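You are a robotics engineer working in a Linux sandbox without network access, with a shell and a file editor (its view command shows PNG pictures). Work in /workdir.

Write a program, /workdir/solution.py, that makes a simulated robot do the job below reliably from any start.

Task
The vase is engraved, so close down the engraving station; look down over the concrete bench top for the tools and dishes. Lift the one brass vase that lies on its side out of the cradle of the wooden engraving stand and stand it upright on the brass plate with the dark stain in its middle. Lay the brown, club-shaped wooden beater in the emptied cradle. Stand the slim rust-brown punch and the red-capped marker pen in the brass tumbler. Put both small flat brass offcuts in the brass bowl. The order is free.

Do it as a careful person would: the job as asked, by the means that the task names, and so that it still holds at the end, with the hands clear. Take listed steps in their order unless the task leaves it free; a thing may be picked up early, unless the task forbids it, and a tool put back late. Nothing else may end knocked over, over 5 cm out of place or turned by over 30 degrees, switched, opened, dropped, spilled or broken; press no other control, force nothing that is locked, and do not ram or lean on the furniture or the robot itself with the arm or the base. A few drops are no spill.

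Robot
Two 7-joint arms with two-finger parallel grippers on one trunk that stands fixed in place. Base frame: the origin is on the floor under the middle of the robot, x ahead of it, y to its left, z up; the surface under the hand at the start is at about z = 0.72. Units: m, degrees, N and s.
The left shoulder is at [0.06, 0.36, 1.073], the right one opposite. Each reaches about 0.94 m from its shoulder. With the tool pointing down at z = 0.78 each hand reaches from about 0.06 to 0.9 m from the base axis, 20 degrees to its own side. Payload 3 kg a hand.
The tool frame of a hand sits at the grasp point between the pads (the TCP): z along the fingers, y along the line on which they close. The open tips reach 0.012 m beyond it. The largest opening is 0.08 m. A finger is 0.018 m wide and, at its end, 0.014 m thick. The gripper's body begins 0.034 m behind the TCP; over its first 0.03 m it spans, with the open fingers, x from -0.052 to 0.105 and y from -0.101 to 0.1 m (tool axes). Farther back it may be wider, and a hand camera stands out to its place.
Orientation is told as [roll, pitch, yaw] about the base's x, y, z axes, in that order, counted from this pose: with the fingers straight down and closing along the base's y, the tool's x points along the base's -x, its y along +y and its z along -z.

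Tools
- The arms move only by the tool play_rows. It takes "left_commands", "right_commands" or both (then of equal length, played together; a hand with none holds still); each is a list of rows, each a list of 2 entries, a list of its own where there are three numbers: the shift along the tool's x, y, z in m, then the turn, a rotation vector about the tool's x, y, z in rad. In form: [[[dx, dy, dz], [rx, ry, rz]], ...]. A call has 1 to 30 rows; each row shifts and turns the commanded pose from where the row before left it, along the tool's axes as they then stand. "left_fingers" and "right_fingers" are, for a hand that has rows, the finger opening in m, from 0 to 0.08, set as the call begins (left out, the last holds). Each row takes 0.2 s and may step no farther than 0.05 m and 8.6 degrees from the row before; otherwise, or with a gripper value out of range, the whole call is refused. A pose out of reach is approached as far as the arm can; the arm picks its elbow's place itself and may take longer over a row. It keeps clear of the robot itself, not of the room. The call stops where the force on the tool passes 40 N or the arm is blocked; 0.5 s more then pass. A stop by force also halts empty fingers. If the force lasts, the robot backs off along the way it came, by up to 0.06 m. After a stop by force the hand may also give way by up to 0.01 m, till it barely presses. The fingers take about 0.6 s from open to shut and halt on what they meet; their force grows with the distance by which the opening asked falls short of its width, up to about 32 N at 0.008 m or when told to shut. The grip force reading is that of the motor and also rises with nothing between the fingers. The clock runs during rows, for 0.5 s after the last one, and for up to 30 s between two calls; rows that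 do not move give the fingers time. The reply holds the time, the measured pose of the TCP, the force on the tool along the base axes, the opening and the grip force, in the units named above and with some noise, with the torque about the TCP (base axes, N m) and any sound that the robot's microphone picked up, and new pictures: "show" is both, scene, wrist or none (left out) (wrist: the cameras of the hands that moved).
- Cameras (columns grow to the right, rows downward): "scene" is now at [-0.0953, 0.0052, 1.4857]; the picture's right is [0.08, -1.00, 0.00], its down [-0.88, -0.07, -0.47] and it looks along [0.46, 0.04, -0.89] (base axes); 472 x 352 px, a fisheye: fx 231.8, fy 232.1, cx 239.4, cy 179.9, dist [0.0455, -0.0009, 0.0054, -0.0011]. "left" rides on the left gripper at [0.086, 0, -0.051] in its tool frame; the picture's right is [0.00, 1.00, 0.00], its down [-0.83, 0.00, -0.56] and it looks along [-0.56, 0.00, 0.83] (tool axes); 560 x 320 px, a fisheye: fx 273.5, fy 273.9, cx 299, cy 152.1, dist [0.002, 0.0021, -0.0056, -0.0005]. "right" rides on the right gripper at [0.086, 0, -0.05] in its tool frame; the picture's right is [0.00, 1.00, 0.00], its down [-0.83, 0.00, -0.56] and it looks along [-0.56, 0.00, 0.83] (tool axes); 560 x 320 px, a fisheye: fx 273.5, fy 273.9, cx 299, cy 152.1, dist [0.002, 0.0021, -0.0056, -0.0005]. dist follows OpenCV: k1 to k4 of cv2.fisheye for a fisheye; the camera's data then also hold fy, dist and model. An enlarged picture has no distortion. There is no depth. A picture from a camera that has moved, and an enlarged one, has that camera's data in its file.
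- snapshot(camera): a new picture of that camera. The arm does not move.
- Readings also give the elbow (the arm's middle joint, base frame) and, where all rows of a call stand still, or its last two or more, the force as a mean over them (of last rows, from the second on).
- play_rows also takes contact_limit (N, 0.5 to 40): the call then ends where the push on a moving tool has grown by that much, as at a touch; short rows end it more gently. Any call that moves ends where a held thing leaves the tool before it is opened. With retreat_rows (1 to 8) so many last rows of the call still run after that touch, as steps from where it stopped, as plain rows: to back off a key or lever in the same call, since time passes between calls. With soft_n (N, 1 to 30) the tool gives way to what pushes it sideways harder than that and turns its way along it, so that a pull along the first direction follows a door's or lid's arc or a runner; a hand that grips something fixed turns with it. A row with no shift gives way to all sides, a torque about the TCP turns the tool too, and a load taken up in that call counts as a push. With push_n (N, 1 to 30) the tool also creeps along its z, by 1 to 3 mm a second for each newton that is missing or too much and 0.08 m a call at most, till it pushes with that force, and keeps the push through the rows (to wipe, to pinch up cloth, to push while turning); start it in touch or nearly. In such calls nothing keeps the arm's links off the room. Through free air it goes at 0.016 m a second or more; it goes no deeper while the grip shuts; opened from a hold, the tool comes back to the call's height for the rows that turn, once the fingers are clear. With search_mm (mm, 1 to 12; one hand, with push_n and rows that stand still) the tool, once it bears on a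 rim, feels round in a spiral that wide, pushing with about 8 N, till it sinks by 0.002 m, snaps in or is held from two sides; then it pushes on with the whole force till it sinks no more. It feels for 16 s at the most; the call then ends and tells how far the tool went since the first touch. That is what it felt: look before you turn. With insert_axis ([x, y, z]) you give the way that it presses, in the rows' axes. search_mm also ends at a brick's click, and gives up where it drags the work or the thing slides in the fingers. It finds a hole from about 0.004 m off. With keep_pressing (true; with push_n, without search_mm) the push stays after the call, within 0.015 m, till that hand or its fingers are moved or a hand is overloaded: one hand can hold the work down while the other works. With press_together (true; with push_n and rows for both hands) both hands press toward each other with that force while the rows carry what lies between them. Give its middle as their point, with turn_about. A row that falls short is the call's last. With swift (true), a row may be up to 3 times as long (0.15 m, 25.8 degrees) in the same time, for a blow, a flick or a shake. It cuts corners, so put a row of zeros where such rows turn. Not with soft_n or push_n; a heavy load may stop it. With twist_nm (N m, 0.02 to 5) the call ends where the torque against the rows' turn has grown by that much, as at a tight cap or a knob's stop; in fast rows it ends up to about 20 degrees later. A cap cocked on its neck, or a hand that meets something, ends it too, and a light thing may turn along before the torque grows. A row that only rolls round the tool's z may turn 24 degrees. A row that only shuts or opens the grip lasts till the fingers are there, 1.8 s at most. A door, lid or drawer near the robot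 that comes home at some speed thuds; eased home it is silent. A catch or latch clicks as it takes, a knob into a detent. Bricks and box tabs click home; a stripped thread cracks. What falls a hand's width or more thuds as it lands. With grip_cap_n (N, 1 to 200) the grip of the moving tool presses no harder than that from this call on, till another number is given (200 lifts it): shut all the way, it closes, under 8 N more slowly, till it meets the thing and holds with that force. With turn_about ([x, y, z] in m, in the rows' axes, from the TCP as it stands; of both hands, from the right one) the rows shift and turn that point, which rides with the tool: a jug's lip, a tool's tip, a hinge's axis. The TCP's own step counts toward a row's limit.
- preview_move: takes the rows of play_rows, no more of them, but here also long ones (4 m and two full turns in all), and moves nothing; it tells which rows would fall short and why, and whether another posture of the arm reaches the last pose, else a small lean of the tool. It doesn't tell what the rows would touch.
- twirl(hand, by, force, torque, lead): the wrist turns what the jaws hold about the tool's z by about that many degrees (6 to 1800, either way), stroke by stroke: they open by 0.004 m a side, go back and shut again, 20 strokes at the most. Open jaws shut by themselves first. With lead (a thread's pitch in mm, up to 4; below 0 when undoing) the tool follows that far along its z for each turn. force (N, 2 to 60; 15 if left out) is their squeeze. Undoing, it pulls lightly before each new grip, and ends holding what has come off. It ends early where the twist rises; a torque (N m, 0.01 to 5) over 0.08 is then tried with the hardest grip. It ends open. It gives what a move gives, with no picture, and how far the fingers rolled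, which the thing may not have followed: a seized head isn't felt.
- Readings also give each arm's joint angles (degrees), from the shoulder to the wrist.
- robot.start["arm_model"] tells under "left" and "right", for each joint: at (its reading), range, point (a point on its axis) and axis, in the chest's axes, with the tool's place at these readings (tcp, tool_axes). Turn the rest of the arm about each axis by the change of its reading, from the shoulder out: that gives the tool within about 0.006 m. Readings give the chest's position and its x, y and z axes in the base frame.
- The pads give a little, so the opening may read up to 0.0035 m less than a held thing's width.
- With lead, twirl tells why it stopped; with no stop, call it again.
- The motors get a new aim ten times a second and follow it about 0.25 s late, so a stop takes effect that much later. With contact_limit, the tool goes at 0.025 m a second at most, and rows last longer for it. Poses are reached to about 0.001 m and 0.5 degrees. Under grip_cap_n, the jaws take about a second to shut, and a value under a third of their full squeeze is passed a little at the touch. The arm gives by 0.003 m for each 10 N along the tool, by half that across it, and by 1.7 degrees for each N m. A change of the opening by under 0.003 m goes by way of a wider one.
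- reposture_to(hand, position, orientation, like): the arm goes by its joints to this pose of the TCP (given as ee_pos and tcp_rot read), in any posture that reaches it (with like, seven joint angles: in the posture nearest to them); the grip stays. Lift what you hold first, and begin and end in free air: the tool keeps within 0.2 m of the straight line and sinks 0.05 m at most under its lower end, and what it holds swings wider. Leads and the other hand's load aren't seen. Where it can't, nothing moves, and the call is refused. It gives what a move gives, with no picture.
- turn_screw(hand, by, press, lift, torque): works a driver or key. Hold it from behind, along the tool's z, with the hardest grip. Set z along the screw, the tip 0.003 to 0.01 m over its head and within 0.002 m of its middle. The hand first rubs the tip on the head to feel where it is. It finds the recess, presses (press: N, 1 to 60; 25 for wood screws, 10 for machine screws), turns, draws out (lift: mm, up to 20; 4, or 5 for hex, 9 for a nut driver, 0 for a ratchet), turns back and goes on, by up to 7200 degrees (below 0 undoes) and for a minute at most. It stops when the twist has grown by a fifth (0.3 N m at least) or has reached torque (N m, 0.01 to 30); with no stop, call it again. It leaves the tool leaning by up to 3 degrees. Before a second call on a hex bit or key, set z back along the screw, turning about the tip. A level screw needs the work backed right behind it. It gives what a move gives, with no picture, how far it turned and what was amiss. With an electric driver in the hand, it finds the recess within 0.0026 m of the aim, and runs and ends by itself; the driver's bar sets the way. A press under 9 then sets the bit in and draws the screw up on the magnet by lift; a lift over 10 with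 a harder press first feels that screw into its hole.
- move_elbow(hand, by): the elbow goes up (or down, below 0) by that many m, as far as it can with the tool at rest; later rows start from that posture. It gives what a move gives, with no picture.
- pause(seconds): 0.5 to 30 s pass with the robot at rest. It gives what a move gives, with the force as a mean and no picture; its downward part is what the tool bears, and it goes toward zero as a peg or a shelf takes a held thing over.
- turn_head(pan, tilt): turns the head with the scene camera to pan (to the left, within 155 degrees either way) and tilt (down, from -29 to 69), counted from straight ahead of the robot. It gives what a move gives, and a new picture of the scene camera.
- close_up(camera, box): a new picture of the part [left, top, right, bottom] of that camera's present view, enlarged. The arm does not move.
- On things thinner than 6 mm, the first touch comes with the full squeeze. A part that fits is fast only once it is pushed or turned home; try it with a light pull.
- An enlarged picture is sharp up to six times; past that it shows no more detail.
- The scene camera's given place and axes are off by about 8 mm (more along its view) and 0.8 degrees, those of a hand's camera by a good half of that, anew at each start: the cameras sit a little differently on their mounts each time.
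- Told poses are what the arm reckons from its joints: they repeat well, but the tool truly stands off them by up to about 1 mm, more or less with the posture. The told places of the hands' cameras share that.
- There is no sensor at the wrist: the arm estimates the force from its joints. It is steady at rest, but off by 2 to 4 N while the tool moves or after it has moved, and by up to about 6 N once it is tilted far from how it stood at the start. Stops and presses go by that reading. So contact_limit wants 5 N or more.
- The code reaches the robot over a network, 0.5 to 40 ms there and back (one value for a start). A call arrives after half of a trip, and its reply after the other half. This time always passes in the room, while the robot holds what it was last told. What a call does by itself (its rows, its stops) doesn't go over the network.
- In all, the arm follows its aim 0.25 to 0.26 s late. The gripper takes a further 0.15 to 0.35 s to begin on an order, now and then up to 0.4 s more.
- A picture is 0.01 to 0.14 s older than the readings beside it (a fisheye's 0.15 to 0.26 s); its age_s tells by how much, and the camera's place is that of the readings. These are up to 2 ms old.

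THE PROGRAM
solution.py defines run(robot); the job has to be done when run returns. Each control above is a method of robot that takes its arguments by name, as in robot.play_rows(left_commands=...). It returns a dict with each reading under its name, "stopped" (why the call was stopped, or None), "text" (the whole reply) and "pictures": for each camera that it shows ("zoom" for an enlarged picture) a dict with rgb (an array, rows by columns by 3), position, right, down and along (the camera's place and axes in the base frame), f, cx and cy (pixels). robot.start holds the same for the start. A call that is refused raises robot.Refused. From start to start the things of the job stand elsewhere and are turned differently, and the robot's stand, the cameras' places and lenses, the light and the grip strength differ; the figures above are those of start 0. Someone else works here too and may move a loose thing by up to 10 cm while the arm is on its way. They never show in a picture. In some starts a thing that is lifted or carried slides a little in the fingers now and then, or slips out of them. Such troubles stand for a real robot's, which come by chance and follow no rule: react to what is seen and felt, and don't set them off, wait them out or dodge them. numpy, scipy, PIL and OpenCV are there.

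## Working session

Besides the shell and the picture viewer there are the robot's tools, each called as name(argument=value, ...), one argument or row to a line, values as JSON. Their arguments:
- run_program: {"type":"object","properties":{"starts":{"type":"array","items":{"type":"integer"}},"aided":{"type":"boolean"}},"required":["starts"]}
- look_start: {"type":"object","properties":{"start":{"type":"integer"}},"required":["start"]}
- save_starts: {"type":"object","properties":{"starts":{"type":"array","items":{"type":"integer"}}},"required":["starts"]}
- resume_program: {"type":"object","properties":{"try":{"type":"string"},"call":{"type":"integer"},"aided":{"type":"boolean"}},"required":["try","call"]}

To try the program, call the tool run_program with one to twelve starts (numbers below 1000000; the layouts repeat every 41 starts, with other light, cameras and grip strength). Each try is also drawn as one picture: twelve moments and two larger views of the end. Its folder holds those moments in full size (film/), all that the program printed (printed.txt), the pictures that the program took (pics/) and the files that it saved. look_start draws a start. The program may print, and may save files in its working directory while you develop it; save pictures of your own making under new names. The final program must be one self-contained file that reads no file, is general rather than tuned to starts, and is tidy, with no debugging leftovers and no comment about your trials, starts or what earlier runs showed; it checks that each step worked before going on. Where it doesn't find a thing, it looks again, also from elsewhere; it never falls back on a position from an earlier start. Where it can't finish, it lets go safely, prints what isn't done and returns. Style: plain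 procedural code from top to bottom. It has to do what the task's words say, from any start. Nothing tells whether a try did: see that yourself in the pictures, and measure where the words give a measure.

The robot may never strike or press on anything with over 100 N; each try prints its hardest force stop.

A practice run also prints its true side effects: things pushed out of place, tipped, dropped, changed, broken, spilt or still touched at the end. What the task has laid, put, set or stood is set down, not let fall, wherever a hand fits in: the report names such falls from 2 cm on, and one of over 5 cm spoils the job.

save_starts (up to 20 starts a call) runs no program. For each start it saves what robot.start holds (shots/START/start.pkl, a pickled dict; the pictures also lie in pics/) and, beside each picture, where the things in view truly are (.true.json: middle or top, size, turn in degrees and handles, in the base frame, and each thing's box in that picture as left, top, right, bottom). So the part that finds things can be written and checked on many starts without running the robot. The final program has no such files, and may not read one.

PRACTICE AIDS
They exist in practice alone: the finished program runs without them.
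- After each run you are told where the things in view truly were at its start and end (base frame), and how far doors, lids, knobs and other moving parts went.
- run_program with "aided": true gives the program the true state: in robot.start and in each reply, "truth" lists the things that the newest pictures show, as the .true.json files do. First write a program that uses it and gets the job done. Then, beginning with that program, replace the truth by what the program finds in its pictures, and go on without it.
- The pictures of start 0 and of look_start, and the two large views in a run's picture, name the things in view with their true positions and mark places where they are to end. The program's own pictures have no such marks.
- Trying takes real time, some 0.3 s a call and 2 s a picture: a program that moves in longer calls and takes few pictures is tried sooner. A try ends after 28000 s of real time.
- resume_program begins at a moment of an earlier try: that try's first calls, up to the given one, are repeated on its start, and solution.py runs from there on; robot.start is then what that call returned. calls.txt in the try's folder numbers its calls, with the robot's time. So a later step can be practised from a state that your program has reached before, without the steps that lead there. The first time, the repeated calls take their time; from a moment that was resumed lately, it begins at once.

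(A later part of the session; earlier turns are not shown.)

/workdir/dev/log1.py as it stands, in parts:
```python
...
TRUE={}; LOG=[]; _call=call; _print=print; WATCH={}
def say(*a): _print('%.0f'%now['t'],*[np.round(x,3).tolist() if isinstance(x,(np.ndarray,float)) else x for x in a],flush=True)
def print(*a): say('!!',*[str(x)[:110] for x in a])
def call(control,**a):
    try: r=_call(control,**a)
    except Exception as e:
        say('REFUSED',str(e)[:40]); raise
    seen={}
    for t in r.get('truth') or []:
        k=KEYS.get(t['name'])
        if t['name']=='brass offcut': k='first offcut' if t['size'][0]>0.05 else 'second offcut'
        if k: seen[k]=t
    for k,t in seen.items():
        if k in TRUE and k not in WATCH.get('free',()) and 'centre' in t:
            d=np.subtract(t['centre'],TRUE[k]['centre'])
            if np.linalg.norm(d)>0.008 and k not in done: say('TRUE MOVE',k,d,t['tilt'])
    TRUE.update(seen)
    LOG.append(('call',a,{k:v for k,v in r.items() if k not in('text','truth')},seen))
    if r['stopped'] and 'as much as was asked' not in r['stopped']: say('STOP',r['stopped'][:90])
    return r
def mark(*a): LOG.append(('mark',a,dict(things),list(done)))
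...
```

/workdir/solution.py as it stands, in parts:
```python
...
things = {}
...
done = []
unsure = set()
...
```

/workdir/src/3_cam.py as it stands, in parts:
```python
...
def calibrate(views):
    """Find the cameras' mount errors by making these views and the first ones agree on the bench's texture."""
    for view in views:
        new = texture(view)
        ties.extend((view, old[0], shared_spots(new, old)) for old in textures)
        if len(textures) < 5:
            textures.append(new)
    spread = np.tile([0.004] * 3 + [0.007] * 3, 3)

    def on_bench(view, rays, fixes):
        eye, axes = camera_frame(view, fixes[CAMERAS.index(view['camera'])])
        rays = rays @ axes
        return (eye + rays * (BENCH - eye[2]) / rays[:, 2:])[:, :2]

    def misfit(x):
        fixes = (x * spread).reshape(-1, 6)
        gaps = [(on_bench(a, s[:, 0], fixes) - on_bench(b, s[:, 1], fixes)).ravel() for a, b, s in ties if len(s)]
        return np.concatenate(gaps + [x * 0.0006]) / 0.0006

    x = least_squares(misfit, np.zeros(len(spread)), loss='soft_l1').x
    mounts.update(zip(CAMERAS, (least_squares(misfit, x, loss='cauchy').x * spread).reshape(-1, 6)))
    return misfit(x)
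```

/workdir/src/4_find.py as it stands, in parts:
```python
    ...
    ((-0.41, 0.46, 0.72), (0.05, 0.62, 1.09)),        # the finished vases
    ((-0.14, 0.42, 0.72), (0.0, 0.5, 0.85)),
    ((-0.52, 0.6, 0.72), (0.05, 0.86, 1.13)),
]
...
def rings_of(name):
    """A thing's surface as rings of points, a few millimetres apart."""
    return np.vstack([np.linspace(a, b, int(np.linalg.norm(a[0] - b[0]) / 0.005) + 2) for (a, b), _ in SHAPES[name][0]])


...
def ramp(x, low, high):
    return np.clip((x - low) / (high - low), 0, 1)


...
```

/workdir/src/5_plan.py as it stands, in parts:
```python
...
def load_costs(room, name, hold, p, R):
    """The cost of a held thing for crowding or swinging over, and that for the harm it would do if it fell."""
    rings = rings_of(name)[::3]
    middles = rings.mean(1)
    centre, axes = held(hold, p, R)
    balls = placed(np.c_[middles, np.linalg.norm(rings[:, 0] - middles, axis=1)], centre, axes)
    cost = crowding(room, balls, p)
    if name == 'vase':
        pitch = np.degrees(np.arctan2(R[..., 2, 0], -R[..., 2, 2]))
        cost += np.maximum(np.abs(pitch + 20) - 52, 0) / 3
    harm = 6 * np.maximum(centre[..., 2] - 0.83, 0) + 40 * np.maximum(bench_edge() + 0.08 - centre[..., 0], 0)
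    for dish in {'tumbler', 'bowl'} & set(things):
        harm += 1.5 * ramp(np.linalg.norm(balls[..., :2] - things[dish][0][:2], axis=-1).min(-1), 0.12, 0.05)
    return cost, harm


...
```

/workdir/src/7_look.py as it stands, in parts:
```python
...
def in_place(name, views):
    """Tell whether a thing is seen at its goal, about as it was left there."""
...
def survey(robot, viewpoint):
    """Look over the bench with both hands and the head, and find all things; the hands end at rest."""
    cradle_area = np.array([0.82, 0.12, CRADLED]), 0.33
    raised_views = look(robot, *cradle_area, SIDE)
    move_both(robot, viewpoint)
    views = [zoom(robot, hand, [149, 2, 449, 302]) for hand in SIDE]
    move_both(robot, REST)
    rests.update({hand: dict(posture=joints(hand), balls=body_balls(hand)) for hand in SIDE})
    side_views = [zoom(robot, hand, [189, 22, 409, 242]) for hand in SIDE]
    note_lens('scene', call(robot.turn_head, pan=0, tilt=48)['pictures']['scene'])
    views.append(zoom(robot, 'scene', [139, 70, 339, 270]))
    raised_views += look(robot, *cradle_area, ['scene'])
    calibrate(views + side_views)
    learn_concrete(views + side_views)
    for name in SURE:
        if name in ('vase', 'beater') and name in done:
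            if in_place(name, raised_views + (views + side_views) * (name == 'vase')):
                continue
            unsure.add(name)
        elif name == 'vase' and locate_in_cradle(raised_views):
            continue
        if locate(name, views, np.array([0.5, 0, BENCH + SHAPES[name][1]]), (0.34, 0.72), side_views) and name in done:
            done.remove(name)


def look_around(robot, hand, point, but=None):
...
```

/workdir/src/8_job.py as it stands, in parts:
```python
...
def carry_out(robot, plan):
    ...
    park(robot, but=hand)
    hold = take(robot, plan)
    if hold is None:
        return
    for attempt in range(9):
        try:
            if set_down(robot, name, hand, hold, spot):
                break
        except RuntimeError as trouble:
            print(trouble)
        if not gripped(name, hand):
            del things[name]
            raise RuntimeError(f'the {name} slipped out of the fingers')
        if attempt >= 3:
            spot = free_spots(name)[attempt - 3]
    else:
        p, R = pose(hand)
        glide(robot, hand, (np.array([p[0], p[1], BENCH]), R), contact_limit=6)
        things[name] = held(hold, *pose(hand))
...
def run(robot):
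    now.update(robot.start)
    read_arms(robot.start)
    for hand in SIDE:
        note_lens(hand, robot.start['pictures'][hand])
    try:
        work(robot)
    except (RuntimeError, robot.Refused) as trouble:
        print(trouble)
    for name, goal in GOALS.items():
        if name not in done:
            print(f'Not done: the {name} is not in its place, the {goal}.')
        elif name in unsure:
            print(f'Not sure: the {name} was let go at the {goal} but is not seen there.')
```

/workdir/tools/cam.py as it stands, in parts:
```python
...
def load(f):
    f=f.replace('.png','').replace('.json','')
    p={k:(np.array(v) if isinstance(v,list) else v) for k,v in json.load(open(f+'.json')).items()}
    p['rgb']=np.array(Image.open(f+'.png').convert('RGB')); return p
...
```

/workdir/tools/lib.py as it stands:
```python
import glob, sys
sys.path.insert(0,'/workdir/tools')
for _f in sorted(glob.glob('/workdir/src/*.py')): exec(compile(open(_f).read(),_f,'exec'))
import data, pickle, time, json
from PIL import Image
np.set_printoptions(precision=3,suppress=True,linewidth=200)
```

```bash
cd /workdir && ls runs | tail -20 && cat tools/sets.py | head -80 && for s in 12 7 27; do echo == $s; cat runs/014_start$s/printed.txt; done
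```

```text
009_start34
009_start40
009_start7
009_start8
010_start0
011_start2
012_start0
012_start2
013_start0
013_start12
013_start19
013_start27
013_start40
013_start6
014_start1
014_start12
014_start19
014_start27
014_start3
014_start7
"""datasets: survey_set(key) -> (start, start views, [Azl,Azr,Hz,Bzl,Bzr], truth)"""
exec(open('/workdir/tools/lib.py').read())
import os
KEYS=[('009',s) for s in data.STARTS]+[('012',2),('012',0),('013',6),('013',19)]
def view_of(e):
    now.update(e[2]); return make_view(list(e[2]['pictures'].values())[0],e[1]['camera'])
def survey_set(run,s):
    mounts.clear(); textures.clear(); ties.clear(); things.clear(); done.clear()
    if run=='009':
        st=pickle.load(open(f'/workdir/shots/{s}/start.pkl','rb')); L,_=data.log(s)
    else: st,L=pickle.load(open(glob.glob(f'/workdir/runs/{run}_start{s}')[0]+'/log.pkl','rb'))
    read_arms(st); now.update(st); S=[make_view(st['pictures'][h],h) for h in SIDE]
    if run=='009':
        V=[]
        for tag in ['Azleft','Azright','Hz','Bzleft','Bzright']:
            c,p,r=L[tag]; now.update(r); V.append(make_view(p,'left' if 'left' in tag else 'right' if 'right' in tag else 'scene'))
    else:
        acc={}
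        for e in L:
            if e[0]!='mark': acc.update({k:v for k,v in e[2].items() if k!='pictures'}); e[2].update(acc)
        Z=[view_of(e) for e in L[:20] if e[0]!='mark' and 'box' in e[1]][:5]; V=[Z[i] for i in(0,1,4,2,3)]
    return st,S,V,data.truth(s),L
def err(n,fit,T):
    per=SHAPES[n][2]; e=(fit[1]-T[0])[:2]*1000
    return '%s %.2f/%.1f %4.1f %4.1f %2.0f'%(n[:4],fit[0],fit[3],*e,wrap(fit[2]-T[1],per) if per else 0)

REN={'long offcut':'first offcut','short offcut':'second offcut'}
def events(L):
    """(tag args, things, done, log entries with pictures, truth) for each marked look"""
    TR={}
    for i,e in enumerate(L):
        if e[0]!='mark': TR.update({REN.get(k,k):v for k,v in e[3].items()}); continue
        if e[1][0]=='end': continue
        j=next(j for j in range(i+1,len(L)) if L[j][0]=='mark')
        P=[x for x in L[i+1:j] if x[2].get('pictures')]
        for x in P: TR.update({REN.get(k,k):v for k,v in x[3].items()})
        a=tuple(REN.get(x,x) if isinstance(x,str) else x for x in e[1])
        yield a,{REN.get(k,k):v for k,v in e[2].items()},[REN.get(k,k) for k in e[3]],P,dict(TR)
def tpose(k,t):
    c=np.array(t.get('centre',t.get('top')))
    if k in('plate','bowl','tumbler'): c[2]=BENCH+SHAPES[k][1]
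    if k.endswith('offcut'): c[2]+=0.002
    return c,t['yaw']+(90 if k in('vase','cradle') else 0)
RUNS=[('012',2),('012',0),('013',0),('013',6),('013',12),('013',19),('013',27),('013',40)]
== 12
10 survey vase:1 crad:1 plat:3 bowl:2 tumb:1 beat:3 pen:2 firs:1 seco:2 punc:2 
10 > first offcut left  2.1 [-6, 15, 0, 1] real 122
82 > second offcut left  1.2 [5, -9, 0, 1] real 228
124 > punch right  2.1 [-48, 42, 0, 1] real 307
191 > pen right  0.9 [50, -19, 0, -1] real 438
246 > vase left  3.0 [-43, 25, 0, 1] real 585
319 > beater left  3.3 [-31, 15, 0, -1] real 780
332 > beater left  4.2 [-7, -19, 0, -1] real 814
383 hold beater 5->7 dp 3 0.037
395 in_place beater True 11 ([0.813, 0.156, 1.064], 9)
413 survey vase:0 crad:1 plat:2 bowl:1 tumb:2 beat:4 pen:3 firs:1 seco:1 punc:1 
413 real 1051 6
== 7
10 survey vase:4 crad:4 plat:2 bowl:4 tumb:2 beat:3 pen:0 firs:4 seco:5 punc:1 
10 > first offcut right  3.0 [3, 8, 0, -1] real 126
79 > second offcut right  1.6 [-3, 9, 0, -1] real 224
119 > punch right  1.9 [-48, 25, 0, 1] real 299
182 > pen right  1.3 [-54, 15, 0, -1] real 422
248 > vase right  1.7 [-43, 25, 0, 1] real 585
321 > beater right  2.0 [-32, 24, 0, 1] real 765
337 > beater right  2.6 [8, -28, 0, -1] real 801
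396 in_place beater True 10 ([0.756, 0.105, 1.065], 9)
414 survey vase:3 crad:4 plat:2 bowl:3 tumb:1 beat:3 pen:1 firs:2 seco:4 punc:3 
414 real 1030 6
== 27
10 survey vase:3 crad:3 plat:3 bowl:2 tumb:1 beat:3 pen:1 firs:3 seco:3 punc:1 
10 > first offcut left  1.1 [5, -12, 0, -1] real 130
82 > second offcut right  1.5 [-3, -1, 0, -1] real 237
131 > punch right SPOT 1.6 [8, -3, 0, 1] real 329
186 > punch right  1.3 [-49, 17, 0, 1] real 435
241 > pen left SPOT 7.0 [-1, 17, 0, 1] real 610
345 > pen right  1.0 [-49, 29, 0, 1] real 836
386 STOP stopped (right hand): the held thing left the tool; the commanded pose is now the measured
386 !! stopped (right hand): the held thing left the tool; the commanded pose is now the measured one
386 !! the pen slipped out of the fingers
404 survey vase:2 crad:3 plat:3 bowl:2 tumb:1 beat:2 firs:3 seco:1 punc:1 pen:2 
404 > pen right  1.8 [53, -20, 0, -1] real 1001
485 > vase left  4.0 [-43, 25, 0, 1] real 1110
609 survey vase:1 crad:3 plat:3 bowl:2 tumb:1 beat:2 firs:3 seco:1 punc:1 pen:3 
609 > beater left SPOT 11.6 [-96, 33, 0, 1] real 1386
701 > beater left  5.8 [40, -26, 0, -1] real 1507
758 hold beater 6->7 dp 0 0.031
787 survey vase:2 crad:3 plat:3 bowl:2 tumb:1 beat:8 firs:3 seco:1 punc:1 pen:2 
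787 real 1678 6
```

```bash
cd /workdir && cat > /tmp/mv.py <<'E'
import pickle,sys,numpy as np
for d in sys.argv[1:]:
    st,L=pickle.load(open(f'/workdir/runs/{d}/log.pkl','rb'))
    T={}; t=0
    for e in L:
        if e[0]=='mark': continue
        t=e[2].get('t',t)
        for k,v in e[3].items():
            c=np.array(v.get('centre',v.get('top')))
            if k in T and np.linalg.norm(c-T[k][0])>0.006 and c[2]<0.8 and T[k][0][2]<0.8 and abs(c[2]-T[k][0][2])<0.003: print(d,k,round(T[k][2]),round(t),(c-T[k][0]).round(3),v['yaw']-T[k][1])
            T[k]=c,v['yaw'],t
E
python3 /tmp/mv.py 014_start{1,3,7,12,19,27} 013_start{0,6,12,19,27,40}
```

```text
014_start3 pen 308 310 [0.002 0.008 0.   ] 180.0
014_start12 pen 241 243 [-0.005  0.004  0.   ] 219.0
013_start12 vase 270 272 [0.014 0.012 0.   ] -2.0
013_start12 vase 313 315 [-0.006  0.003  0.   ] -2.0
013_start19 long offcut 22 24 [-0.003  0.007  0.   ] -24.0
013_start27 pen 227 228 [-0.001 -0.006 -0.001] -1.0
013_start27 pen 464 466 [ 0.006 -0.001 -0.002] -4.0
013_start27 punch 464 466 [ 0.014  0.001 -0.001] -182.0
013_start40 pen 311 313 [-0.009 -0.001  0.   ] -28.0
```

```bash
cd /workdir && python3 - <<'E'
import re
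def sub(f,a,b):
    s=open(f).read(); assert s.count(a)==1,(f,a,s.count(a)); open(f,'w').write(s.replace(a,b))
sub('src/3_cam.py',"    return misfit(x)\n","")
sub('src/4_find.py',"    ((-0.14, 0.42, 0.72), (0.0, 0.5, 0.85)),\n","    ((-0.14, 0.42, 0.72), (0.0, 0.5, 0.85)),\n")
sub('src/8_job.py',"""                continue
            except RuntimeError as trouble:
""","""                continue
            except (RuntimeError, robot.Refused) as trouble:
""")
sub('src/8_job.py',"""                break
        except RuntimeError as trouble:
""","""                break
        except (RuntimeError, robot.Refused) as trouble:
""")
sub('src/7_look.py',"""            if in_place(name, raised_views + (views + side_views) * (name == 'vase')):
                continue
""","""            if in_place(name, raised_views + (views + side_views) * (name == 'vase')):
                unsure.discard(name)
                continue
""")
sub('src/7_look.py',"""            done.remove(name)
""","""            done.remove(name)
            unsure.discard(name)
""")
sub('src/5_plan.py',"""    for dish in {'tumbler', 'bowl'} & set(things):
        harm += 1.5 * ramp(np.linalg.norm(balls[..., :2] - things[dish][0][:2], axis=-1).min(-1), 0.12, 0.05)
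""","""    for dish in {'tumbler', 'bowl', 'plate'} & set(things):
        outside = np.linalg.norm(balls[..., :2] - things[dish][0][:2], axis=-1).min(-1) - rings_of(dish).max()
        harm += 1.5 * ramp(outside, 0.08, 0.01)
""")
sub('dev/log1.py',"""            if np.linalg.norm(d)>0.008 and k not in done: say('TRUE MOVE',k,d,t['tilt'])
""","""            if np.linalg.norm(d)>0.008 and k not in done: say('TRUE MOVE',k,d,t['tilt'])
        elif k in TRUE and 'centre' in t:
            d=np.subtract(t['centre'],TRUE[k]['centre'])
            if np.linalg.norm(d)>0.015 and abs(d[2])<0.002 and t['centre'][2]<0.76: say('TARGET MOVE',k,d)
""")
E
cat src/*.py dev/log1.py > solution.py; python3 -c "import ast;ast.parse(open('solution.py').read())"; (for i in $(seq 1 20); do sleep 60; top -bn1 | head -14 | tail -8 | cut -c1-90; echo; done > /tmp/top.txt 2>&1 &)
```

```text
(no output)
```

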